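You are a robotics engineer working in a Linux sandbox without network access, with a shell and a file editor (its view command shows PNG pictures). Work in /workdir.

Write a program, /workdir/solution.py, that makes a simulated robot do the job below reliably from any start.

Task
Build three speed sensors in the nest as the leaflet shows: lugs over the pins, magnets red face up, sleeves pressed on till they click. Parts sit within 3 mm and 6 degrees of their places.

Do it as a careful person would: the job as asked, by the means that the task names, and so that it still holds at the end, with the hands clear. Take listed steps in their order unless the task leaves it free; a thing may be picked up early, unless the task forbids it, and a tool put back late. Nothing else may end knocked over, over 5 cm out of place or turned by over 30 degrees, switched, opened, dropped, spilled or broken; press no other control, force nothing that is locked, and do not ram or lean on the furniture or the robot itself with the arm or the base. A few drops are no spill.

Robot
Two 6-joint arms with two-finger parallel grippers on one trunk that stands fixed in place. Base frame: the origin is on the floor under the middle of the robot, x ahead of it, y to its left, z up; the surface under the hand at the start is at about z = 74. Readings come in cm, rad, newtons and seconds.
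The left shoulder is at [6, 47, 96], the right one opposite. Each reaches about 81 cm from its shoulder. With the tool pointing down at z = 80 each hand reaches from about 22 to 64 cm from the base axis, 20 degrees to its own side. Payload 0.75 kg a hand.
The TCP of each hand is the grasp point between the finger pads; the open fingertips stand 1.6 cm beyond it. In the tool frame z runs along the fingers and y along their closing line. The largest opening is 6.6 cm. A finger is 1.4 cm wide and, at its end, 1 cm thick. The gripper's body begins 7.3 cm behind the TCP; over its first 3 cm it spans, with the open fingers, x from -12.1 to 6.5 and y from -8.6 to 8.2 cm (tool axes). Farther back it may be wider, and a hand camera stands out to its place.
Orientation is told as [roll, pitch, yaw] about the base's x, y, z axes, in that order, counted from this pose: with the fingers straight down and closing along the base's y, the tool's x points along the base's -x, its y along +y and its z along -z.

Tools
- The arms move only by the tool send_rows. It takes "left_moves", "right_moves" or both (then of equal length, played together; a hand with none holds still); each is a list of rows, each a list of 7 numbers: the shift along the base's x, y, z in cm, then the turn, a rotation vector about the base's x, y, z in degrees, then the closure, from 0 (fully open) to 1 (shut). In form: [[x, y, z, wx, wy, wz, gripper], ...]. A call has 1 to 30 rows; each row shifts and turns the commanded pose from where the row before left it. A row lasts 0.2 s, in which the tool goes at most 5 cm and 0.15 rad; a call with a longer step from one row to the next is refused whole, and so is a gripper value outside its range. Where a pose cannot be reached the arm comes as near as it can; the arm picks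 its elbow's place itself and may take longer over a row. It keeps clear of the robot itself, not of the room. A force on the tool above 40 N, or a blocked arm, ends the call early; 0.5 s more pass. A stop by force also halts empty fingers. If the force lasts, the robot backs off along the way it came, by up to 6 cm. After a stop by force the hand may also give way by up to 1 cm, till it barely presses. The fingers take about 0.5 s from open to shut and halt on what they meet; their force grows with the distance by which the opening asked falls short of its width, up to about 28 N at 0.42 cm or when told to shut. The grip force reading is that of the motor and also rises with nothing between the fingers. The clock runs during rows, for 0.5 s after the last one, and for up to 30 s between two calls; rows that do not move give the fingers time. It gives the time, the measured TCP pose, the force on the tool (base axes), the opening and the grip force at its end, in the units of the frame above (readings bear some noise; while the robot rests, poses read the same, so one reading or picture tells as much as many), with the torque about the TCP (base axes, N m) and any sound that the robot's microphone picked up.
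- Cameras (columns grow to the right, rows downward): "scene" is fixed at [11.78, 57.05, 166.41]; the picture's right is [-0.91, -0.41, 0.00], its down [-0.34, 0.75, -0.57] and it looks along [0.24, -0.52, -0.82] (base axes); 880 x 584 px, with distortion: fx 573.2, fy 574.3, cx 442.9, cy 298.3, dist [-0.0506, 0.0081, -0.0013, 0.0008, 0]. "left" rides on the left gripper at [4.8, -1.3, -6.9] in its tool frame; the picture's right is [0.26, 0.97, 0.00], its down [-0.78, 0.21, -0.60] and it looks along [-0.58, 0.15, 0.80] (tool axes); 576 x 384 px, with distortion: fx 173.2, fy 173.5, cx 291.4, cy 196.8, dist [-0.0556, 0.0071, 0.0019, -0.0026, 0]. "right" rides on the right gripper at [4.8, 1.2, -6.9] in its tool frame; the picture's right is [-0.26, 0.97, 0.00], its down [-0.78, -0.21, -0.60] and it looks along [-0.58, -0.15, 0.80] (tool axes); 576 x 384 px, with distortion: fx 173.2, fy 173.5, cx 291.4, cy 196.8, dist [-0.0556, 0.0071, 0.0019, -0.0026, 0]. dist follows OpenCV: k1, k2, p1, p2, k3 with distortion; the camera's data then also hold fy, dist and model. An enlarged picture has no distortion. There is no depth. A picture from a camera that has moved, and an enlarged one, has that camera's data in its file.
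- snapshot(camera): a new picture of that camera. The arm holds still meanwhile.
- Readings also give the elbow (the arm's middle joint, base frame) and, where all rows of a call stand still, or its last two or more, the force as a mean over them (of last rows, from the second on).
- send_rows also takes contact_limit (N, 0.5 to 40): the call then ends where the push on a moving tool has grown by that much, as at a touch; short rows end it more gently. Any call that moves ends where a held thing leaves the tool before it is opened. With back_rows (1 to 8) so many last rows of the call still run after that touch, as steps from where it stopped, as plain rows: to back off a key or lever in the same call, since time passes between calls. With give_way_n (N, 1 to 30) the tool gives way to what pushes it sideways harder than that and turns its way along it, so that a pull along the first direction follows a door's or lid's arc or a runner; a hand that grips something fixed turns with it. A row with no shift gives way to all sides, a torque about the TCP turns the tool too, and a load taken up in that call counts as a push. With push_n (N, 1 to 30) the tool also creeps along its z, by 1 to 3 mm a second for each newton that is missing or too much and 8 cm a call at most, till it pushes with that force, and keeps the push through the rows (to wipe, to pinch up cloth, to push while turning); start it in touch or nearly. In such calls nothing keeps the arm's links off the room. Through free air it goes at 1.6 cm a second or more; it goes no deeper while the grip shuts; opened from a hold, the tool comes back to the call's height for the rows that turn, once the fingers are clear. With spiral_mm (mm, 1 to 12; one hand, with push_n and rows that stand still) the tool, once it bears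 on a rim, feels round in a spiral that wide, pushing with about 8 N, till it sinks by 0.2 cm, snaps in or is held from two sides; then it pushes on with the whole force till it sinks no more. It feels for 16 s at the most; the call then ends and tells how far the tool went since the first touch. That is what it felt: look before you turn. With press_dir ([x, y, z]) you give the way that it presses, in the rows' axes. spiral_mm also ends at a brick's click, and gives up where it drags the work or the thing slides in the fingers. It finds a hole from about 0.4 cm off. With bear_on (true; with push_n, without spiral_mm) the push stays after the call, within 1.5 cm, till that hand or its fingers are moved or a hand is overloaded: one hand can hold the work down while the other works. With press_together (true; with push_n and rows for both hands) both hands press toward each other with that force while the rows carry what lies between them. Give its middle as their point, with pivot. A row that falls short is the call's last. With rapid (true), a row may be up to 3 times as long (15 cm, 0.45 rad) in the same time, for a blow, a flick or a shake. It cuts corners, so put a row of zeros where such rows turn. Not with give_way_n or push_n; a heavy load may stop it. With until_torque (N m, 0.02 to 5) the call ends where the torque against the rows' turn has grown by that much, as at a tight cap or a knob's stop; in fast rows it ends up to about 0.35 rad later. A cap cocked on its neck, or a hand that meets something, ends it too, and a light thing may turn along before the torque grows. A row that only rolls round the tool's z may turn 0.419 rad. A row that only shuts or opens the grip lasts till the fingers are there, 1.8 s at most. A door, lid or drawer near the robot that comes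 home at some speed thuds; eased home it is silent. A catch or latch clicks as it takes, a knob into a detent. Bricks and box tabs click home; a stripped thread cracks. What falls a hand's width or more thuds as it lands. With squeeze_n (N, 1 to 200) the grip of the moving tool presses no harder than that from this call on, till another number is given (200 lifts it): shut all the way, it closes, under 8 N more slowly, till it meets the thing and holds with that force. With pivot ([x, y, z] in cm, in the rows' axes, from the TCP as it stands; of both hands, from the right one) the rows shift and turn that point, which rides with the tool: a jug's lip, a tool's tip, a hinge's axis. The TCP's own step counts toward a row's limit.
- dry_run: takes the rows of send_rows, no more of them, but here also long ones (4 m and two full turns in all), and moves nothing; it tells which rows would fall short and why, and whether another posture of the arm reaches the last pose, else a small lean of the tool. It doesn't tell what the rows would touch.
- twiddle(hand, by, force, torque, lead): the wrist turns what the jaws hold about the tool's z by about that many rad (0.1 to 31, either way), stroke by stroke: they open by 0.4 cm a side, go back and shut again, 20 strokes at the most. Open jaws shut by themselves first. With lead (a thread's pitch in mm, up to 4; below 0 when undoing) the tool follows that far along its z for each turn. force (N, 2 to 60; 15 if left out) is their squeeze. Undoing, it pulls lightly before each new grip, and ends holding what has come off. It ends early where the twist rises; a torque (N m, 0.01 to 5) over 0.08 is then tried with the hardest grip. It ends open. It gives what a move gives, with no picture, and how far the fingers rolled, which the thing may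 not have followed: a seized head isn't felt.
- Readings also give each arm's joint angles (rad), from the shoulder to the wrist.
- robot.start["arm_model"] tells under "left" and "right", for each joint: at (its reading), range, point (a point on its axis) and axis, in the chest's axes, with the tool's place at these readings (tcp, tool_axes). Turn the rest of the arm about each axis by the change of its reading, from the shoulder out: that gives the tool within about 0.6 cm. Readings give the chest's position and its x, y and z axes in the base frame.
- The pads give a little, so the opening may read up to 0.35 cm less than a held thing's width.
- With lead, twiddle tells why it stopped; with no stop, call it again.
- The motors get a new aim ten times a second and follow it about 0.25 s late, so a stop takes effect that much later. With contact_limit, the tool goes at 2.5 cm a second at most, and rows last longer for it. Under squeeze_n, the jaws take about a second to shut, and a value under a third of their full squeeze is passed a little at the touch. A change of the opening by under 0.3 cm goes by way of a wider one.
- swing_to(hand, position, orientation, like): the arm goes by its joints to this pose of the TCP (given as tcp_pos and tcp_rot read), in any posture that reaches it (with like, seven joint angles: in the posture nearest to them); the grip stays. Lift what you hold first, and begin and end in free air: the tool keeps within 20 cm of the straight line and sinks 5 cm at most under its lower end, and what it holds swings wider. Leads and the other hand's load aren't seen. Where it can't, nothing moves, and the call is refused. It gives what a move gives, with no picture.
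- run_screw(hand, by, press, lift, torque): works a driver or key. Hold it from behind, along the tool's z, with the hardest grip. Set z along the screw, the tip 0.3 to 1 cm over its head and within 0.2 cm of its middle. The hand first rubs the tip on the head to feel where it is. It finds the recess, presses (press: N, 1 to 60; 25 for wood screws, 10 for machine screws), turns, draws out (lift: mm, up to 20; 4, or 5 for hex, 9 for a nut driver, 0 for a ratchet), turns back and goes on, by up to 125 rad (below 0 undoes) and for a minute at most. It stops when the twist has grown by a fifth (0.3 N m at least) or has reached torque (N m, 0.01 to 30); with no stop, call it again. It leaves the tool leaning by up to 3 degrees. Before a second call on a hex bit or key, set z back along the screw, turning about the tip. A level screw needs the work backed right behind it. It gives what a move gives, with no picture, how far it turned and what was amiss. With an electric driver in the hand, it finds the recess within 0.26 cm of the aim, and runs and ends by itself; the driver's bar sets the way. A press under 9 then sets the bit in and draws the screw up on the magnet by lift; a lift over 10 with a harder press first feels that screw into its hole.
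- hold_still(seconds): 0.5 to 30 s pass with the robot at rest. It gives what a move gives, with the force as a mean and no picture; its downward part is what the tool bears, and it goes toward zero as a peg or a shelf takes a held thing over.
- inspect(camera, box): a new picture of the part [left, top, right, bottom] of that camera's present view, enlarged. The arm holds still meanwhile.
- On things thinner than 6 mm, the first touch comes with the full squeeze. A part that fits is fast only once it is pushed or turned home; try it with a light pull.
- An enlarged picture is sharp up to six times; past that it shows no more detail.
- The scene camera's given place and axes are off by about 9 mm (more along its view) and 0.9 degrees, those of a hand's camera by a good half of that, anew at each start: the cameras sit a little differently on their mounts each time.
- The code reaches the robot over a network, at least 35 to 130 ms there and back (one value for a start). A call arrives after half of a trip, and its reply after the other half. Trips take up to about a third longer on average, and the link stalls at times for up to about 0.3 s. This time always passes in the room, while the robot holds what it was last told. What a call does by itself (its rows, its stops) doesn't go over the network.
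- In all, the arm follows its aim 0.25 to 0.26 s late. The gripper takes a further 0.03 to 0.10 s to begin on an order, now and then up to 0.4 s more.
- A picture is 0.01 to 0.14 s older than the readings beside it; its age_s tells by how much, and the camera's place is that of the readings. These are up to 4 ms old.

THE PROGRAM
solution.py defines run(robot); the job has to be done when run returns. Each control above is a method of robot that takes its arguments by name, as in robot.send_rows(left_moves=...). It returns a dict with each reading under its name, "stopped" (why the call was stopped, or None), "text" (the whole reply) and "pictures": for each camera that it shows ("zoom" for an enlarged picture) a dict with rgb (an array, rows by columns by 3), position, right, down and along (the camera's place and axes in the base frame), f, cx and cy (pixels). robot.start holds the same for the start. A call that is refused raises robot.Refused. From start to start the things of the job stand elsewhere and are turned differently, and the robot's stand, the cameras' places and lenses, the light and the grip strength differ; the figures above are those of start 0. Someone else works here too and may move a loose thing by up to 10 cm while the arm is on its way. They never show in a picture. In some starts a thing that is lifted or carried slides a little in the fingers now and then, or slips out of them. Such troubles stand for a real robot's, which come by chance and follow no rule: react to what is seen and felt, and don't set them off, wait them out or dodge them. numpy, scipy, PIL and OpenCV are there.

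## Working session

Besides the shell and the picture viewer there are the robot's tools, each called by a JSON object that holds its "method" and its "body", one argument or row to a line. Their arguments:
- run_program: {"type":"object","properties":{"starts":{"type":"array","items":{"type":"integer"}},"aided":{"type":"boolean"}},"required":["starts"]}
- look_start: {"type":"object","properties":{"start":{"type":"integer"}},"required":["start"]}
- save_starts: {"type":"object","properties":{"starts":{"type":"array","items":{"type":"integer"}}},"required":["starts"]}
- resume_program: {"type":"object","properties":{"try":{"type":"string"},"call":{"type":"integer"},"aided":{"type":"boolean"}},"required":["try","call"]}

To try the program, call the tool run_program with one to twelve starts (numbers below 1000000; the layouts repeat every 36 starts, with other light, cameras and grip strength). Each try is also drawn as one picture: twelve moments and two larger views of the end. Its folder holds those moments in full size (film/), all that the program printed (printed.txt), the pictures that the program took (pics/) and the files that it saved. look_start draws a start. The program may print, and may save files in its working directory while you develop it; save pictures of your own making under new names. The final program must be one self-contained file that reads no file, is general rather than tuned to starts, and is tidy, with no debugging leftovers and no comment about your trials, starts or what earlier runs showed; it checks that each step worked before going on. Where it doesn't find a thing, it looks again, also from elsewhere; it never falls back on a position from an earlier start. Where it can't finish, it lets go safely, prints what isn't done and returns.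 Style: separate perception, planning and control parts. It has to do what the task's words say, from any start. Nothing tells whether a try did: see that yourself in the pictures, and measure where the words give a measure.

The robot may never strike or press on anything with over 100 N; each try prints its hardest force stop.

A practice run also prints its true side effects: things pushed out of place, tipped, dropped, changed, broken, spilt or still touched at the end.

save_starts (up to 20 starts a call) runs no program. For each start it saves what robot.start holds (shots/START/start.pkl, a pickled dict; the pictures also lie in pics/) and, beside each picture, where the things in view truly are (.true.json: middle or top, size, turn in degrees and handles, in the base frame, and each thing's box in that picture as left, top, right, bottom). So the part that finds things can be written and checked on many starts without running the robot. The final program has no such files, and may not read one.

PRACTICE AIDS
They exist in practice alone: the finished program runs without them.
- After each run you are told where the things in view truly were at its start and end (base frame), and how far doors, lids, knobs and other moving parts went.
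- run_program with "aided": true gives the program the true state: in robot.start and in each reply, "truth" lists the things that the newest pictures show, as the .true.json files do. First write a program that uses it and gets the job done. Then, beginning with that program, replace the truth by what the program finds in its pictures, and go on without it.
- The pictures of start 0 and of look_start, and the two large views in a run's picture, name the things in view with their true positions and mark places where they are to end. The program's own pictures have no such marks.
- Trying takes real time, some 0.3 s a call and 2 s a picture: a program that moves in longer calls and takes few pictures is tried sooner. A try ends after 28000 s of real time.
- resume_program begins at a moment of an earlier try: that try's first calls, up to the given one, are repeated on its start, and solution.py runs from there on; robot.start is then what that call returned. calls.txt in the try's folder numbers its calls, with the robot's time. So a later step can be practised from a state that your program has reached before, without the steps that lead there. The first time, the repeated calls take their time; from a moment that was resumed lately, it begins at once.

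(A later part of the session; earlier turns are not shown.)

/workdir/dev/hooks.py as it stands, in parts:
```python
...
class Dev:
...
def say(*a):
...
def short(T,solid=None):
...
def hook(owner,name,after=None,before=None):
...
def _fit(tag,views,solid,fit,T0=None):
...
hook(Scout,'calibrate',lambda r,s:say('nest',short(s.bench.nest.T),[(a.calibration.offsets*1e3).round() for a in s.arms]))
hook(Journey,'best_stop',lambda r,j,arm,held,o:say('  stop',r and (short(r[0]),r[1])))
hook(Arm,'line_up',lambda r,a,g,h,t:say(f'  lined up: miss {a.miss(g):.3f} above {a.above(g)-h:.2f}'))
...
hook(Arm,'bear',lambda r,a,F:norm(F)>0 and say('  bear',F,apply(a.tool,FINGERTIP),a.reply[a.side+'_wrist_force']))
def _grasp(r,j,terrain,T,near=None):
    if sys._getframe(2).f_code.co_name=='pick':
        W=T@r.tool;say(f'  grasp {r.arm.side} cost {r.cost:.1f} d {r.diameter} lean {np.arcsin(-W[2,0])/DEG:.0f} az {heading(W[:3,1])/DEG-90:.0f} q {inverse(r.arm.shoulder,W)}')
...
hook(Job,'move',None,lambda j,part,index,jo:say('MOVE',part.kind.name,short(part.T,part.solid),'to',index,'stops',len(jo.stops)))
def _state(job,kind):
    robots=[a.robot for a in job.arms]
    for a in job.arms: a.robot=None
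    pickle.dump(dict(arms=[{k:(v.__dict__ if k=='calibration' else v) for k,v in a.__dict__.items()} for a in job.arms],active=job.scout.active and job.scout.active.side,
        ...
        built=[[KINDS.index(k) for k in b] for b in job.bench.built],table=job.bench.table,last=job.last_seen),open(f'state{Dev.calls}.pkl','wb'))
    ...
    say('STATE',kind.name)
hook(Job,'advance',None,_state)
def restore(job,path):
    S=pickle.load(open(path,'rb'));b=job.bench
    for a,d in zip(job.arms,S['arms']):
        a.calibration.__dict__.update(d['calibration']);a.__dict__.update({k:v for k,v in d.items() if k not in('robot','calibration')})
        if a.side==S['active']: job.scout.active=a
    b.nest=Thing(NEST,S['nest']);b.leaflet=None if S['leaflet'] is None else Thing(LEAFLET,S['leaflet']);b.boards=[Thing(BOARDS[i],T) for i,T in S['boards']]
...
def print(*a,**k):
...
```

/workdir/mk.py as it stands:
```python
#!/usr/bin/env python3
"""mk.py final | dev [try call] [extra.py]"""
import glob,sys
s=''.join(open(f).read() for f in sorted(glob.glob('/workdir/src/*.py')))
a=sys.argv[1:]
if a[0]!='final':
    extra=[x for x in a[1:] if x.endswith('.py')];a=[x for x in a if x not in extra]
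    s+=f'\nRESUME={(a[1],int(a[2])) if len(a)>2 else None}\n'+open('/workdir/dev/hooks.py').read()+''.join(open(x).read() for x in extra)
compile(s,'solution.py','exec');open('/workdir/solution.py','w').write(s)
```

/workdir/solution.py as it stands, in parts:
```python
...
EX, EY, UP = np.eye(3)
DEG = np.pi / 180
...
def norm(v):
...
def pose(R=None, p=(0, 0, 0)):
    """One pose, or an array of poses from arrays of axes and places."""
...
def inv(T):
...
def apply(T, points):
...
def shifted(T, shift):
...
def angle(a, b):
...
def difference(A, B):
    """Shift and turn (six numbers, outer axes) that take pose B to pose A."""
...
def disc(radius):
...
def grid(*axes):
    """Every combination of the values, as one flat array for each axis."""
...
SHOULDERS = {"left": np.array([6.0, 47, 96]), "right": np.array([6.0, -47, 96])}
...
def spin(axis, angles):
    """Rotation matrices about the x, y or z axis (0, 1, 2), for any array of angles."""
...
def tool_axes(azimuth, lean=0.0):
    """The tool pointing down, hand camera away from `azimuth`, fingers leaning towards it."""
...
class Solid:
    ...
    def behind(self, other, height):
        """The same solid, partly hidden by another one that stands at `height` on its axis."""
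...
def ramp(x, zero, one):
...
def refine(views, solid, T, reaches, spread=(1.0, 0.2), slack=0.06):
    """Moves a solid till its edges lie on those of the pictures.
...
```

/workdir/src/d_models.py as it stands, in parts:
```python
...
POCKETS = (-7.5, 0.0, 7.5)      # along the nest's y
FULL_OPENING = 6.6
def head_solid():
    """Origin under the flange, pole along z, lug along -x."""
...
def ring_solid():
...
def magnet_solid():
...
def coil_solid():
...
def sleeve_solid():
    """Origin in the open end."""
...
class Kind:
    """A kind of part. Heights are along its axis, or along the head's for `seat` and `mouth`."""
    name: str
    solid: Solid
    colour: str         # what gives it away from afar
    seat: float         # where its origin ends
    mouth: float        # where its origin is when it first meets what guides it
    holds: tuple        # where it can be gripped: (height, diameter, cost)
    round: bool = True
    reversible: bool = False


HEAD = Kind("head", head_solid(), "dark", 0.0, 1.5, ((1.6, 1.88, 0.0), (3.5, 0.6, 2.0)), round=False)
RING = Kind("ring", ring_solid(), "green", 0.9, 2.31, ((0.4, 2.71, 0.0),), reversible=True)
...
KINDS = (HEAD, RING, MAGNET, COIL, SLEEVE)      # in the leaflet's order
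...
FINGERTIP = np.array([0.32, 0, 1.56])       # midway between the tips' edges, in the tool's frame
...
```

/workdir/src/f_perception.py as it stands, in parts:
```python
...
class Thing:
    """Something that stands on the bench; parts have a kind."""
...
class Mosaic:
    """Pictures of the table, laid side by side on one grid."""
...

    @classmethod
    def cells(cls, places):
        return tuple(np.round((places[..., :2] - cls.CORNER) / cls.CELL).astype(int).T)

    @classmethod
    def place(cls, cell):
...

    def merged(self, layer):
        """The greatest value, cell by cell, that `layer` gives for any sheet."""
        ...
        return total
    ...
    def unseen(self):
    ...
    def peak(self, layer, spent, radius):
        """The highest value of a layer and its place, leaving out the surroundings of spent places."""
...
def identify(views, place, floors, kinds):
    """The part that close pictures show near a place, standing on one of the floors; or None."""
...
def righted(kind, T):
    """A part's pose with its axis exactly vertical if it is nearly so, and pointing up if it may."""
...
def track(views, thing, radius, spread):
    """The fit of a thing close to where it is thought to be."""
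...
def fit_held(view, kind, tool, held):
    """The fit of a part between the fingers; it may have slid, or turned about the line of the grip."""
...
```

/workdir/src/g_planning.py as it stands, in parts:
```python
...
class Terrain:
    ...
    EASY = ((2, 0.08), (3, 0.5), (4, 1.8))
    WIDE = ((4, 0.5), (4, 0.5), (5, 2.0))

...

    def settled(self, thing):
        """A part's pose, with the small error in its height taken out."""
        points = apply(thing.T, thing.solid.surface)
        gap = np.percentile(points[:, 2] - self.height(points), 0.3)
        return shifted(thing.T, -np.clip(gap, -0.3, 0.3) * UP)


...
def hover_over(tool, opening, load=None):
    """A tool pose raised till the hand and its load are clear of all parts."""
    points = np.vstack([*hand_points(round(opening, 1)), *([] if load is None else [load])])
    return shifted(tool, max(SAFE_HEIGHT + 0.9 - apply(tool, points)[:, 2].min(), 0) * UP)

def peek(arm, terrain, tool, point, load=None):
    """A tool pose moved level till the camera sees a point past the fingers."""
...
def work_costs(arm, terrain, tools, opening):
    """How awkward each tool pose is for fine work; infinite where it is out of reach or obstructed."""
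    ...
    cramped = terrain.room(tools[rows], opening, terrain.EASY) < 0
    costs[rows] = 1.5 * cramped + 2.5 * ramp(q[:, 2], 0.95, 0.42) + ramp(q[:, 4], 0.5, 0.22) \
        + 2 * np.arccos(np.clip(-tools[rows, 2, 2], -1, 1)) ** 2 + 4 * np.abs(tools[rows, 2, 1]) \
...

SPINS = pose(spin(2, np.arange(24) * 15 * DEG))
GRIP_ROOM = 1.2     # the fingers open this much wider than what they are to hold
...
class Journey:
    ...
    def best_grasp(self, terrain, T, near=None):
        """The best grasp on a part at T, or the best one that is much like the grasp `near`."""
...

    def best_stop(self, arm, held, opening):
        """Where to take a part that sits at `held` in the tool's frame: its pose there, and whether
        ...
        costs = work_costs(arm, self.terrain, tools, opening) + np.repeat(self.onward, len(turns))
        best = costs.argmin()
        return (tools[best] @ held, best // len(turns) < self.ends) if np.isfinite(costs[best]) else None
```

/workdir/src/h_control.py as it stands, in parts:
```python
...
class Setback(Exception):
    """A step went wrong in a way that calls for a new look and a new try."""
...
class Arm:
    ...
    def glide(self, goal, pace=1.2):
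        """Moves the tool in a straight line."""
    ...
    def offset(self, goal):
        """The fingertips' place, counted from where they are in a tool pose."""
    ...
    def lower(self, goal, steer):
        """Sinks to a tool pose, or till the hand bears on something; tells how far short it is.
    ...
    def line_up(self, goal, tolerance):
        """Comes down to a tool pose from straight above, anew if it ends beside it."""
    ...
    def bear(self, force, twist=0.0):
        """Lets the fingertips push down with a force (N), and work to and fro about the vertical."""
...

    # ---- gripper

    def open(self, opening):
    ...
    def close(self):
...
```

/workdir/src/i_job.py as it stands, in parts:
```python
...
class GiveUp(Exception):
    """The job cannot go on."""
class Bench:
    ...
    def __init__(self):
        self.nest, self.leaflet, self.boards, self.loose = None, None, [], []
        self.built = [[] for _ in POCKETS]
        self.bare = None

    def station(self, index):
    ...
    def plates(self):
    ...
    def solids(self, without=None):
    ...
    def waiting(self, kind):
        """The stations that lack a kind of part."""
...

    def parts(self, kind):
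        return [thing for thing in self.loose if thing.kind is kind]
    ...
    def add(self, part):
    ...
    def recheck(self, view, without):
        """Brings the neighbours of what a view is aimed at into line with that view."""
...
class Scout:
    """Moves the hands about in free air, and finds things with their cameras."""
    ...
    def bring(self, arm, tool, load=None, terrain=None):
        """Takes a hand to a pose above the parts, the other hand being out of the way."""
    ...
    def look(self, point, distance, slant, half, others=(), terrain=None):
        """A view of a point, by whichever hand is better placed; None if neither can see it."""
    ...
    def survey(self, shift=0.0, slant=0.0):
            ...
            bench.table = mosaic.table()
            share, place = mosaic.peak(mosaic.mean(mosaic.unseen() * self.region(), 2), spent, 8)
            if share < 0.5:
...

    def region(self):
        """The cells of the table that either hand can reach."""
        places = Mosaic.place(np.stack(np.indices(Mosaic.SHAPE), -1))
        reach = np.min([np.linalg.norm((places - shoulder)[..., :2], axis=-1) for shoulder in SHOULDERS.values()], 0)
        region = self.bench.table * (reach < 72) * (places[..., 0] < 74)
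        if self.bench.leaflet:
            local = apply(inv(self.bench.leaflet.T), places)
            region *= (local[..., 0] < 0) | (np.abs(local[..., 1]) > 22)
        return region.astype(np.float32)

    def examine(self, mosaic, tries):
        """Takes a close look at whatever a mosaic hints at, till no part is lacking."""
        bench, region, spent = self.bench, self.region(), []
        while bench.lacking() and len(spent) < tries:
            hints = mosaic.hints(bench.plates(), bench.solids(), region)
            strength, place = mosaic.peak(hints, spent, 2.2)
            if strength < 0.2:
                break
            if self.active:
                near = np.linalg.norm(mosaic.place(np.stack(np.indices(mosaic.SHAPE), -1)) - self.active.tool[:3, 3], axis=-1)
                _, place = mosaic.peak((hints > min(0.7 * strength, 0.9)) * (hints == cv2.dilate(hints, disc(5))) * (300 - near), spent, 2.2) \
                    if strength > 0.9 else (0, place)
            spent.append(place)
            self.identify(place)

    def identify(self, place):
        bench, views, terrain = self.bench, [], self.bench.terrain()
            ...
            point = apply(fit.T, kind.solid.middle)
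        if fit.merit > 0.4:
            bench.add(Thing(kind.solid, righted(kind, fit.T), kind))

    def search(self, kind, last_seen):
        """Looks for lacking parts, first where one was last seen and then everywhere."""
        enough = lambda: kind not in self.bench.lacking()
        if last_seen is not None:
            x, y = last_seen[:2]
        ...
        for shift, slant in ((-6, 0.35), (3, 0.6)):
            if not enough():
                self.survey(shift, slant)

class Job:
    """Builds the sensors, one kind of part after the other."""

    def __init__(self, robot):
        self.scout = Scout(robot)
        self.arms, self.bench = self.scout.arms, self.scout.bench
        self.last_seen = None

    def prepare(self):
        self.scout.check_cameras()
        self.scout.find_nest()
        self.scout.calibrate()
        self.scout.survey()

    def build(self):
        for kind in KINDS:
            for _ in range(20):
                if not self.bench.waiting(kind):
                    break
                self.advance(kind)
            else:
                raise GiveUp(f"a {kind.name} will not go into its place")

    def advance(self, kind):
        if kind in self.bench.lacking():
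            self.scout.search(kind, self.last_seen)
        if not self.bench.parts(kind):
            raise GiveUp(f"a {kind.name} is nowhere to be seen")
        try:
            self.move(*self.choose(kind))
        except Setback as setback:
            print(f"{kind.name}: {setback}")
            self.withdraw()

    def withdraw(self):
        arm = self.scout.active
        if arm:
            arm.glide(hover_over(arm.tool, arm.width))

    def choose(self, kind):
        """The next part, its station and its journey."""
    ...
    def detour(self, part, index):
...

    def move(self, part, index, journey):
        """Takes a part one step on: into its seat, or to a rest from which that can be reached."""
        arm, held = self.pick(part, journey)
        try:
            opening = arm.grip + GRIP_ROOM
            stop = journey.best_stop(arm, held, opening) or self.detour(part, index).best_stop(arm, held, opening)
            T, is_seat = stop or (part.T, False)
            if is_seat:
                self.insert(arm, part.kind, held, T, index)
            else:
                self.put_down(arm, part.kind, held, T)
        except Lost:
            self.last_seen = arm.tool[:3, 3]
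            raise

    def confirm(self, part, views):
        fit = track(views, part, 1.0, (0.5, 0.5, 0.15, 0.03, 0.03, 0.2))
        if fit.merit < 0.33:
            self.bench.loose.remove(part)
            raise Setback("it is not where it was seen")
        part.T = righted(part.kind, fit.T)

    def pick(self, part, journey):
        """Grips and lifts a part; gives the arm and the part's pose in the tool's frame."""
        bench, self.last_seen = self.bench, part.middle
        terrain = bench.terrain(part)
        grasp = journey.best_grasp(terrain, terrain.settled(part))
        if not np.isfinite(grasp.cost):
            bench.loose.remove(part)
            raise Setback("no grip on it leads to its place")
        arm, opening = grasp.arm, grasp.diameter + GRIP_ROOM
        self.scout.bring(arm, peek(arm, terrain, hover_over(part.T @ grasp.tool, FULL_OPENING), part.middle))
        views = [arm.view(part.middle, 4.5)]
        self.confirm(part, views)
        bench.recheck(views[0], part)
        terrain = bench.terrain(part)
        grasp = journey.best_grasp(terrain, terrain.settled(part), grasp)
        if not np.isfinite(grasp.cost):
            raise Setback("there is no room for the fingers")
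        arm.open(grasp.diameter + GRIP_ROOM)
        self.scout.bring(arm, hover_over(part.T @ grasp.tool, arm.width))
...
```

```bash
cd /workdir && cp src/i_job.py /tmp/i_job_old.py && python3 - <<'E'
import re
s=open('src/i_job.py').read()
head=s[:s.index('class Job:')]
head=head.replace("""        self.built = [[] for _ in POCKETS]
        self.bare = None
""","""        self.built, self.table = [[] for _ in POCKETS], None
""")
head=head.replace('''    def parts(self, kind):''','''    def next_kind(self):
        return next((kind for kind in KINDS if self.waiting(kind)), None)

    def parts(self, kind):''')
old=head[head.index('    def region(self):'):head.index('    def identify(self, place):')]
new='''    def region(self):
        """For each cell of the table, how easily a hand reaches it, from 0 to 1."""
        places = Mosaic.places()
        reach = np.min([np.linalg.norm((places - shoulder)[..., :2], axis=-1) for shoulder in SHOULDERS.values()], 0)
        region = self.bench.table * (reach < 72) * ramp(reach, 78, 60)
        if self.bench.leaflet:
            local = apply(inv(self.bench.leaflet.T), places)
            region *= (local[..., 0] < 0) | (np.abs(local[..., 1]) > 22)
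        return region.astype(np.float32)

    def examine(self, mosaic, tries):
        """Takes a close look at what a mosaic hints at, clear and near hints first, till no part is lacking."""
        bench, region, spent = self.bench, self.region(), []
        while bench.lacking() and len(spent) < tries:
            hints = mosaic.hints(bench.plates(), bench.solids(), region > 0) * region
            away = np.linalg.norm(Mosaic.places() - (self.active or self.arms[0]).tool[:3, 3], axis=-1)
            summits = (hints > 0.2) & (hints == cv2.dilate(hints, disc(4)))
            worth, place = mosaic.peak(summits * np.minimum(hints, 0.9) / (1 + away / 300), spent, 2.2)
            if worth == 0:
                break
            spent.append(place)
            self.identify(place)

'''
head=head.replace(old,new)
head=head.replace('''        if fit.merit > 0.4:
            bench.add(Thing(kind.solid, righted(kind, fit.T), kind))
''','''        if fit.merit > (0.4 if kind and kind.solid.marks else 0.52):
            part = Thing(kind.solid, righted(kind, fit.T), kind)
            if -1.8 < terrain.gap(part) < 0.8:
                bench.add(part)
''')
head=head.replace("mosaic.unseen() * self.region()","mosaic.unseen() * (self.region() > 0)")
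head=head.replace('''        enough = lambda: kind not in self.bench.lacking()
''','').replace("if not enough():","if kind in self.bench.lacking():")
head=head.rstrip('\n')+'''

    def gauge(self, index):
        """The pose of the top part of a station, and how far that is above its seat; None if it is not there."""
        bench, views = self.bench, []
        station, stack = bench.station(index), bench.built[index]
        for slant in (0.65, 0.5, 0.8):
            views.append(self.look(apply(station, [-0.5, 0, 2.4]), 17, slant, 4.2, views))
            if views[-1] is None:
                break
            head = fit_station(views[-1], station, stack)
            fit = fit_top(views[-1], head.T, stack) if stack[1:] else head
            if head.merit > 0.3 and fit.merit > 0.45:
                return fit.T, fit.T[2, 3] - (head.T if stack[1:] else station)[2, 3] - stack[-1].seat
        return None


'''
job='''class Job:
    """Builds the sensors, one kind of part after the other."""
    SEATED = 0.2        # how far above its seat a part may seem to be

    def __init__(self, robot):
        self.scout = Scout(robot)
        self.arms, self.bench = self.scout.arms, self.scout.bench
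        self.unchecked, self.last_seen, self.carried = set(), None, None

    def prepare(self):
        for step in (self.scout.check_cameras, self.scout.find_nest, self.scout.calibrate, self.scout.survey):
            if not any(self.attempt(step) for _ in range(3)):
                raise GiveUp("the arms cannot move freely")

    def build(self):
        for _ in range(48):
            if self.attempt(self.advance) and not self.unchecked and not self.bench.next_kind():
                return
        raise GiveUp("there have been too many setbacks")

    def finish(self):
        if self.scout.active and not any(self.attempt(self.scout.park, self.scout.active) for _ in range(3)):
            print("The hand could not be taken clear of the work.")
        for index, stack in enumerate(self.bench.built):
            lacking = [kind.name for kind in KINDS if kind not in stack]
            state = f"lacks {', '.join(lacking)}" if lacking else "is unchecked" if index in self.unchecked else "is built"
            print(f"Sensor {index + 1} {state}.")

    def attempt(self, step, *arguments):
        """Takes a step, beginning with empty hands in free air; tells whether it went without a setback."""
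        try:
            self.clear_hand()
            step(*arguments)
        except Setback as setback:
            print("Setback:", setback)
            return False
        return True

    def clear_hand(self):
        arm = self.scout.active
        if arm and arm.grip is not None:
            part, index, held = self.carried
            self.rise(arm, self.load(part.kind, held))
            stop = self.detour(part, index).best_stop(arm, held, arm.grip + GRIP_ROOM, to_seat=False)
            self.put_down(arm, part.kind, held, stop[0] if stop else part.T)
        elif arm:
            self.rise(arm)

    def advance(self):
        """Checks a station that has been worked on, or else takes the next part one step on."""
        if self.unchecked:
            index = min(self.unchecked)
            self.review(index)
            return self.unchecked.remove(index)
        kind = self.bench.next_kind()
        if kind in self.bench.lacking():
            self.scout.search(kind, self.last_seen)
        if not self.bench.parts(kind):
            raise GiveUp(f"a {kind.name} is nowhere to be seen")
        self.move(*self.choose(kind))

    def review(self, index):
        """Presses home a station's top part if it stands proud, and strikes off what is not in its place."""
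        stack, presses = self.bench.built[index], 0
        while stack:
            T, lift = self.scout.gauge(index) or (None, np.inf)
            if lift < self.SEATED:
                return
            if presses < 2 and lift < stack[-1].mouth - stack[-1].seat - 0.2:
                presses += 1
                self.press(index, lift)
                continue
            kind, self.last_seen = stack.pop(), self.bench.station(index)[:3, 3]
            print(f"Sensor {index + 1}: the {kind.name} is not in its place.")
            if T is not None:
                return self.bench.add(Thing(kind.solid, T, kind))

'''+s[s.index('    def choose(self, kind):'):s.index('    def move(self, part, index, journey):')]+'''    def move(self, part, index, journey):
        """Takes a part one step on: into its seat, or to a rest from which that can be reached."""
        try:
            arm, held = self.pick(part, index, journey)
            for _ in range(4):
                opening = arm.grip + GRIP_ROOM
                stop = journey.best_stop(arm, held, opening) or self.detour(part, index).best_stop(arm, held, opening)
                T, is_seat = stop or (part.T, False)
                if not is_seat:
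                    return self.put_down(arm, part.kind, held, T)
                if self.insert(arm, part.kind, held, T, index):
                    return
                held = self.carried[2]
            self.unchecked.add(index)
            raise Setback(f"the {part.kind.name} does not go in")
        except Lost:
            self.last_seen = self.scout.active.tool[:3, 3]
            raise

    def confirm(self, part, views):
        fit = track(views, part, 1.0, (0.5, 0.5, 0.15, 0.03, 0.03, 0.2))
        if fit.merit < 0.33:
            self.bench.loose.remove(part)
            raise Setback(f"a {part.kind.name} is not where it was seen")
        part.T = righted(part.kind, fit.T)

    def pick(self, part, index, journey):
        """Grips and lifts a part; gives the arm and the part's pose in the tool's frame."""
        bench, self.last_seen = self.bench, part.middle
        terrain = bench.terrain(part)
        grasp = journey.best_grasp(terrain, terrain.settled(part))
        if not np.isfinite(grasp.cost):
            bench.loose.remove(part)
            raise Setback(f"no grip on a {part.kind.name} leads to its place")
        arm = grasp.arm
        self.scout.bring(arm, peek(arm, terrain, hover_over(part.T @ grasp.tool, FULL_OPENING), part.middle))
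        views = [arm.view(part.middle, 4.5)]
        self.confirm(part, views)
        bench.recheck(views[0], part)
        terrain = bench.terrain(part)
        grasp = journey.best_grasp(terrain, terrain.settled(part), grasp)
        if not np.isfinite(grasp.cost):
            raise Setback("there is no room for the fingers")
        arm.open(grasp.diameter + GRIP_ROOM)
        self.scout.bring(arm, hover_over(part.T @ grasp.tool, arm.width))
        arm.glide(shifted(part.T @ grasp.tool, 2.6 * UP))
        self.confirm(part, views + [arm.view(part.middle, part.solid.radius + 0.8)])
        arm.line_up(terrain.settled(part) @ grasp.tool, 0.13)
        arm.close()
        bench.loose.remove(part)
        if not -0.5 < arm.width - grasp.diameter < 0.45:
            arm.open(max(arm.width + 0.6, grasp.diameter + GRIP_ROOM))
            raise Setback(f"the fingers did not close on the {part.kind.name}")
        arm.grip, self.carried = arm.width, (part, index, inv(arm.tool) @ part.T)
        self.rise(arm, self.load(part.kind, self.carried[2]))
        return arm, self.in_hand(arm)

    @staticmethod
    def load(kind, held):
        return apply(held, kind.solid.creases[::5, :3])

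    @staticmethod
    def rise(arm, load=None):
        hover = hover_over(arm.tool, arm.width, load)
        if hover[2, 3] > arm.tool[2, 3] + 1:
            arm.glide(hover)

    def in_hand(self, arm):
        """Where the carried part now sits in the tool's frame, as the hand's camera sees it."""
        part, index, held = self.carried
        view = arm.view(apply(arm.tool @ held, part.solid.middle), part.solid.radius + 0.4)
        fit = fit_held(view, part.kind, view.T @ inv(arm.mount), held)
        if fit.merit > 0.3:
            self.carried = (part, index, arm.mount @ inv(view.T) @ fit.T)
        return self.carried[2]

    def let_go(self, arm):
        arm.bear(0)
        arm.open(arm.width + GRIP_ROOM)

    def put_down(self, arm, kind, held, T):
        self.scout.bring(arm, hover_over(T @ inv(held), arm.width, self.load(kind, held)), self.load(kind, held))
        held = self.in_hand(arm)
        tool = T @ inv(held)
        arm.glide(hover_over(tool, arm.width, self.load(kind, held)))
        arm.glide(shifted(tool, 1.0 * UP))
        arm.lower(shifted(tool, -0.35 * UP), steer=False)
        self.bench.add(Thing(kind.solid, arm.tool @ held, kind))
        self.let_go(arm)

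    def find_station(self, arm, index, tool, load=None):
        """Takes a hand over a station, turned as in `tool`, and finds the pose of the station's
        pocket or, once that is in, of its head."""
        bench = self.bench
        station, stack, terrain = bench.station(index), bench.built[index], bench.terrain()
        point = apply(station, [-0.8, 0, 1.2 if stack else 0])
        self.scout.bring(arm, peek(arm, terrain, hover_over(tool, arm.width, load), point, load), load, terrain)
        view = arm.view(point, 3.6 if stack else 5.0)
        if stack:
            fit = fit_station(view, station, stack)
        else:
            fit = track([view], bench.nest, 0.8, (0.5, 0.5, 0.15, 0.004, 0.004, 0.02))
        if fit.merit < 0.3:
            self.unchecked.add(index)
            raise Setback(f"sensor {index + 1} does not look as it should")
        return fit.T if stack else fit.T @ pose(None, POCKETS[index] * EY)

    def insert(self, arm, kind, planned, seat, index):
        """Lowers the carried part into its seat and lets go; tells whether it went in."""
        on_station, mouth = inv(self.bench.station(index)) @ seat, kind.mouth - kind.seat
        station = self.find_station(arm, index, seat @ inv(planned), self.load(kind, planned))
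        held = self.in_hand(arm)
        if angle(held[:3, 2], planned[:3, 2]) > 4 * DEG:
            return False
        tool, load = station @ on_station @ inv(held), self.load(kind, held)
        arm.glide(hover_over(tool, arm.width, load))
        arm.line_up(shifted(tool, (mouth + 0.25) * UP), 0.08)
        left = arm.lower(shifted(tool, -0.3 * UP), steer=False) - 0.3
        if left > (mouth - 0.3 if kind.round else 0.3):
            arm.bear(0)
            self.rise(arm, load)
            return False
        self.bench.built[index].append(kind)
        self.unchecked.add(index)
        try:
            if kind is SLEEVE:
                arm.push_till_click(25)
            elif left > self.SEATED:
                arm.bear(8, twist=4 * DEG)
        finally:
            self.let_go(arm)
        return True

    def press(self, index, lift):
        """Pushes the top part of a station home with the fingertips."""
        bench = self.bench
        kind, station = bench.built[index][-1], bench.station(index)
        height, opening = kind.face
        arm, tool = best_press(self.arms, bench.terrain(index), apply(station, (kind.seat + height) * UP), opening)
        self.scout.bring(arm, hover_over(tool, arm.width))
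        arm.open(opening)
        tool = self.find_station(arm, index, tool) @ inv(station) @ tool
        arm.glide(hover_over(tool, arm.width))
        arm.line_up(shifted(tool, (lift + 0.3) * UP), 0.1)
        arm.lower(shifted(tool, -0.3 * UP), steer=False)
        arm.push_till_click(38 if kind is SLEEVE else 8)
        arm.bear(0)
        self.rise(arm)


def run(robot):
    job = Job(robot)
    try:
        job.prepare()
        job.build()
    except GiveUp as reason:
        print("Not finished:", reason)
    job.finish()
'''
open('src/i_job.py','w').write(head+job)

s=open('src/d_models.py').read()
s=s.replace("    colour: str         # what gives it away from afar\n","")
s=s.replace("    round: bool = True\n","    face: tuple         # where it can be pressed: (height, opening of the fingers)\n    round: bool = True\n")
a=s.index('HEAD = Kind');b=s.index('KINDS = ')
s=s[:a]+'''HEAD = Kind("head", head_solid(), 0.0, 1.5, ((1.6, 1.88, 0.0), (3.5, 0.6, 2.0)), (0.9, 2.3), round=False)
RING = Kind("ring", ring_solid(), 0.9, 2.31, ((0.4, 2.71, 0.0),), (0.8, 2.15), reversible=True)
MAGNET = Kind("magnet", magnet_solid(), 2.31, 5.0, ((0.4, 1.7, 0.0),), (0.8, 1.0))
COIL = Kind("coil", coil_solid(), 3.11, 5.0, ((0.8, 1.64, 0.0),), (1.6, 1.0), reversible=True)
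SLEEVE = Kind("sleeve", sleeve_solid(), 1.7, 4.71, ((1.7, 2.46, 0.0), (2.6, 2.46, 0.2)), (3.56, 0.3))
'''+s[b:]
open('src/d_models.py','w').write(s)

s=open('src/f_perception.py').read()
s=s.replace('''    def merged(self, layer):''','''    @classmethod
    def places(cls):
        return cls.place(np.stack(np.indices(cls.SHAPE), -1))

    def merged(self, layer):''')
s=s.rstrip('\n')+'''


def fit_station(view, station, stack):
    """The fit of the head in a station, behind the parts that have been put on it."""
    solid = functools.reduce(lambda both, kind: both.behind(kind.solid, kind.seat), stack[1:], HEAD.solid)
    return track([view], Thing(solid, station), 0.8, (0.5, 0.5, 0.15, 0.004, 0.004, 0.05))


def fit_top(view, head, stack):
    """The fit of the top part of a stack, at any height on the head's axis."""
    *below, top = stack
    fits = []
    for height in np.arange(top.seat, top.mouth + 0.3, 0.25):
        solid = functools.reduce(lambda both, kind: both.behind(kind.solid, kind.seat - height), below, top.solid)
        fits.append(refine([view], solid, head @ pose(None, height * UP), (5, 3, 2), (0.03, 0.03, 0.2, 0.03, 0.03, 0.01)))
    return max(fits, key=lambda fit: fit.merit)
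'''
open('src/f_perception.py','w').write(s)

s=open('src/g_planning.py').read()
s=s.replace("WIDE = ((4, 0.5), (4, 0.5), (5, 2.0))","WIDE = ((4, 1.0), (4, 1.0), (5, 2.0))")
s=s.replace('''    def settled(self, thing):
        """A part's pose, with the small error in its height taken out."""
        points = apply(thing.T, thing.solid.surface)
        gap = np.percentile(points[:, 2] - self.height(points), 0.3)
        return shifted(thing.T, -np.clip(gap, -0.3, 0.3) * UP)
''','''    def gap(self, thing):
        """How far a part seems to float above what it stands on."""
        points = apply(thing.T, thing.solid.surface)
        return np.percentile(points[:, 2] - self.height(points), 0.3)

    def settled(self, thing):
        """A part's pose, with the small error in its height taken out."""
        return shifted(thing.T, -np.clip(self.gap(thing), -0.3, 0.3) * UP)
''')
s=s.replace("SAFE_HEIGHT + 0.9 - apply","SAFE_HEIGHT + 1.2 - apply")
s=s.replace("ramp(q[:, 2], 0.95, 0.42)","ramp(q[:, 2], 0.95, 0.5)")
s=s.replace('''SPINS = pose(spin(2''','''def best_press(arms, terrain, point, opening):
    """The arm and the tool pose that best bring the fingertips down on a point."""
    turn, lean = grid(np.arange(24) * 15 * DEG, np.arange(0, 41, 5) * DEG)
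    R, corner = tool_axes(turn, lean), FINGERTIP + 0.5 * np.minimum(lean / 0.1, 1)[:, None] * EX
    tools = pose(R, point - (R @ corner[..., None])[..., 0])
    costs = np.array([work_costs(arm, terrain, tools, opening) + 2 * lean for arm in arms])
    side, best = np.unravel_index(costs.argmin(), costs.shape)
    return arms[side], tools[best]


SPINS = pose(spin(2''')
s=s.replace('''    def best_stop(self, arm, held, opening):''','''    def best_stop(self, arm, held, opening, to_seat=True):''')
s=s.replace('''        best = costs.argmin()
        return (tools[best] @ held''','''        costs[:0 if to_seat else self.ends * len(turns)] = np.inf
        best = costs.argmin()
        return (tools[best] @ held''')
open('src/g_planning.py','w').write(s)

s=open('src/h_control.py').read()
s=s.replace('''    # ---- gripper
''','''    def push_till_click(self, limit):
        """Pushes down harder and harder, till there is a click or the force (N) is at its limit."""
        self.clicked = False
        for force in np.linspace(0, limit, int(limit / 4) + 1)[1:]:
            self.bear(force)
            if self.clicked:
                return

    # ---- gripper
''')
open('src/h_control.py','w').write(s)

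s=open('dev/hooks.py').read()
a=s.index("hook(Journey,'best_stop'");b=s.index("def _grasp")
s=s[:a]+'''hook(Journey,'best_stop',lambda r,j,arm,held,o,**k:say('  stop',r and (short(r[0]),bool(r[1]))))
hook(Arm,'line_up',lambda r,a,g,t:say(f'  lined up: off {a.offset(g)}'))
def _lower(r,a,g,steer):
    if not steer or norm(a.offset(g)[:2])>.08 or r>.3: say(f'  lowered{"(s)" if steer else ""}: left {r:.2f} off {a.offset(g)[:2]} turn {difference(a.tool,g)[3:]/DEG} F {a.reply[a.side+"_wrist_force"]}')
hook(Arm,'lower',_lower)
hook(Arm,'close',lambda r,a:say('  closed',a.width,a.reply[a.side+'_finger_force']))
hook(Arm,'bear',lambda r,a,F,**k:F>0 and say('  bear',round(F),apply(a.tool,FINGERTIP),a.reply[a.side+'_wrist_force']))
hook(G,'fit_top',lambda r,v,head,stack:_fit('top',[v],stack[-1].solid,r,head@pose(None,stack[-1].seat*UP)))
hook(Scout,'gauge',lambda r,s,i:say('  gauge',i,r and round(r[1],2)))
'''+s[b:]
s=s.replace("def _state(job,kind):","def _state(job):\n    kind=job.bench.next_kind()\n    if job.unchecked or not kind: return")
s=s.replace("hook(Job,'advance',None,_state)","""hook(Job,'advance',None,_state)
def _setback(*a,**k):
    Dev.bad+=1
    if Dev.bad>Dev.limit: raise GiveUp('dev limit')
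Dev.bad=0;Dev.limit=5
hook(Job,'attempt',lambda r,j,step,*a:r or step.__name__=='park' or _setback())""")
open('dev/hooks.py','w').write(s)
E
python3 - <<'E'
import subprocess
print(subprocess.run('cd /workdir && ./mk.py dev && python3 -m pyflakes solution.py | head',shell=True,capture_output=True,text=True))
E
```

```text
CompletedProcess(args='cd /workdir && ./mk.py dev && python3 -m pyflakes solution.py | head', returncode=0, stdout='', stderr='
python3.13: No module named pyflakes\n')
```

```bash
cd /workdir && python3 - <<'E'
s=open('src/i_job.py').read()
old=s[s.index("    def build(self):"):s.index("    def finish(self):")]
new='''    def build(self):
        steps = 0
        while self.unchecked or self.bench.next_kind():
            steps += 1
            if steps > 80:
                raise GiveUp("there have been too many setbacks")
            self.attempt(self.advance)

    def check(self):
        """Looks at all sensors once more, and mends what is amiss."""
        self.unchecked.update(range(len(POCKETS)))
        self.build()

'''
s=s.replace(old,new).replace("        job.build()\n","        job.build()\n        job.check()\n")
open('src/i_job.py','w').write(s)
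E
cat > dev/lint.py <<'E'
import ast,sys,builtins
src=open(sys.argv[1] if len(sys.argv)>1 else '/workdir/solution.py').read();t=ast.parse(src)
defined=set(dir(builtins));used=[]
for n in ast.walk(t):
    if isinstance(n,(ast.FunctionDef,ast.ClassDef)): defined.add(n.name)
    elif isinstance(n,ast.arg): defined.add(n.arg)
    elif isinstance(n,ast.alias): defined.add((n.asname or n.name).split('.')[0])
    elif isinstance(n,ast.ExceptHandler) and n.name: defined.add(n.name)
    elif isinstance(n,ast.Name):
        (defined.add(n.id) if not isinstance(n.ctx,ast.Load) else used.append(n))
print('undefined',{(n.id,n.lineno) for n in used if n.id not in defined})
names={n.id for n in used}|{n.attr for n in ast.walk(t) if isinstance(n,ast.Attribute) and isinstance(n.ctx,ast.Load)}
print('unused',[n.name for n in ast.walk(t) if isinstance(n,(ast.FunctionDef,ast.ClassDef)) and n.name not in names and n.name[:2]!='__'])
print('long',[i+1 for i,l in enumerate(src.split('\n')) if len(l)>120][:40])
E
./mk.py final && python3 dev/lint.py && ./mk.py dev 013_start0 348
```

```text
undefined set()
unused ['wrap']
long [935, 988, 1749]
```

{"method": "resume_program", "body": {
  "try": "013_start0",
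  "call": 348
}}

```text
start 0: the program ran to its end; ended at 1124 s after 412 calls; force stops 0; side effects: none; picture: runs/017_start0/film.png
truly, at the start (base frame, cm): sensor head middle [56.1, 39.6, 77.2], turned 117.0 degrees; seal ring middle [57.5, -6.5, 74.4], turned -167.0 degrees; ring magnet middle [47.3, 41.6, 74.4], turned -155.0 degrees; copper coil middle [27.1, -39.4, 74.8], turned 85.0 degrees; sensor head middle [55.7, 15.2, 77.2], turned 30.0 degrees; seal ring middle [30.2, -13.0, 74.4], turned -173.0 degrees; ring magnet middle [48.5, -5.2, 74.4], turned 179.0 degrees; copper coil middle [52.8, 7.5, 74.8], turned -8.0 degrees; sensor head middle [27.9, 39.0, 77.2], turned 88.0 degrees; seal ring middle [29.7, -1.5, 74.4], turned 157.0 degrees; ring magnet middle [32.6, 27.5, 75.2], turned 139.0 degrees; copper coil middle [55.1, -1.3, 74.8], turned -89.0 degrees; sensor sleeve middle [26.8, -22.1, 75.8], turned 98.0 degrees; sensor sleeve middle [37.8, -12.9, 75.8], turned -88.0 degrees; sensor sleeve middle [50.0, -9.7, 75.8], turned -36.0 degrees; coil kit board middle [39.5, -25.5, 74.6], turned -90.0 degrees
truly, at the end (base frame, cm): sensor head middle [40.5, 2.0, 78.2], turned -90.0 degrees; seal ring middle [57.5, -6.5, 74.4], turned -167.0 degrees; ring magnet middle [47.3, 41.6, 74.4], turned -155.0 degrees; copper coil middle [27.1, -39.4, 74.8], turned 85.0 degrees; sensor head middle [40.5, 9.5, 78.2], turned -90.0 degrees; seal ring middle [41.4, -5.5, 77.7], turned 173.0 degrees; ring magnet middle [48.5, -5.2, 74.4], turned 179.0 degrees; copper coil middle [52.8, 7.5, 74.8], turned -8.0 degrees; sensor head middle [40.5, -5.5, 78.2], turned -90.0 degrees; seal ring middle [41.4, 9.4, 77.7], turned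 -180.0 degrees; ring magnet middle [32.6, 27.5, 75.2], turned 139.0 degrees; copper coil middle [55.1, -1.3, 74.8], turned -89.0 degrees; sensor sleeve middle [26.8, -22.1, 75.8], turned 98.0 degrees; sensor sleeve middle [37.8, -12.9, 75.8], turned -88.0 degrees; sensor sleeve middle [50.0, -9.7, 75.8], turned -36.0 degrees; head kit board middle [39.5, 29.5, 75.2], turned -90.0 degrees
Setback: the fingers did not close on the ring
Setback: the ring does not go in
Setback: the ring does not go in
Setback: the fingers did not close on the ring
Setback: the fingers did not close on the ring
Setback: the fingers did not close on the ring
Not finished: dev limit
Sensor 1 lacks magnet, coil, sleeve.
Sensor 2 lacks ring, magnet, coil, sleeve.
Sensor 3 lacks magnet, coil, sleeve.
```

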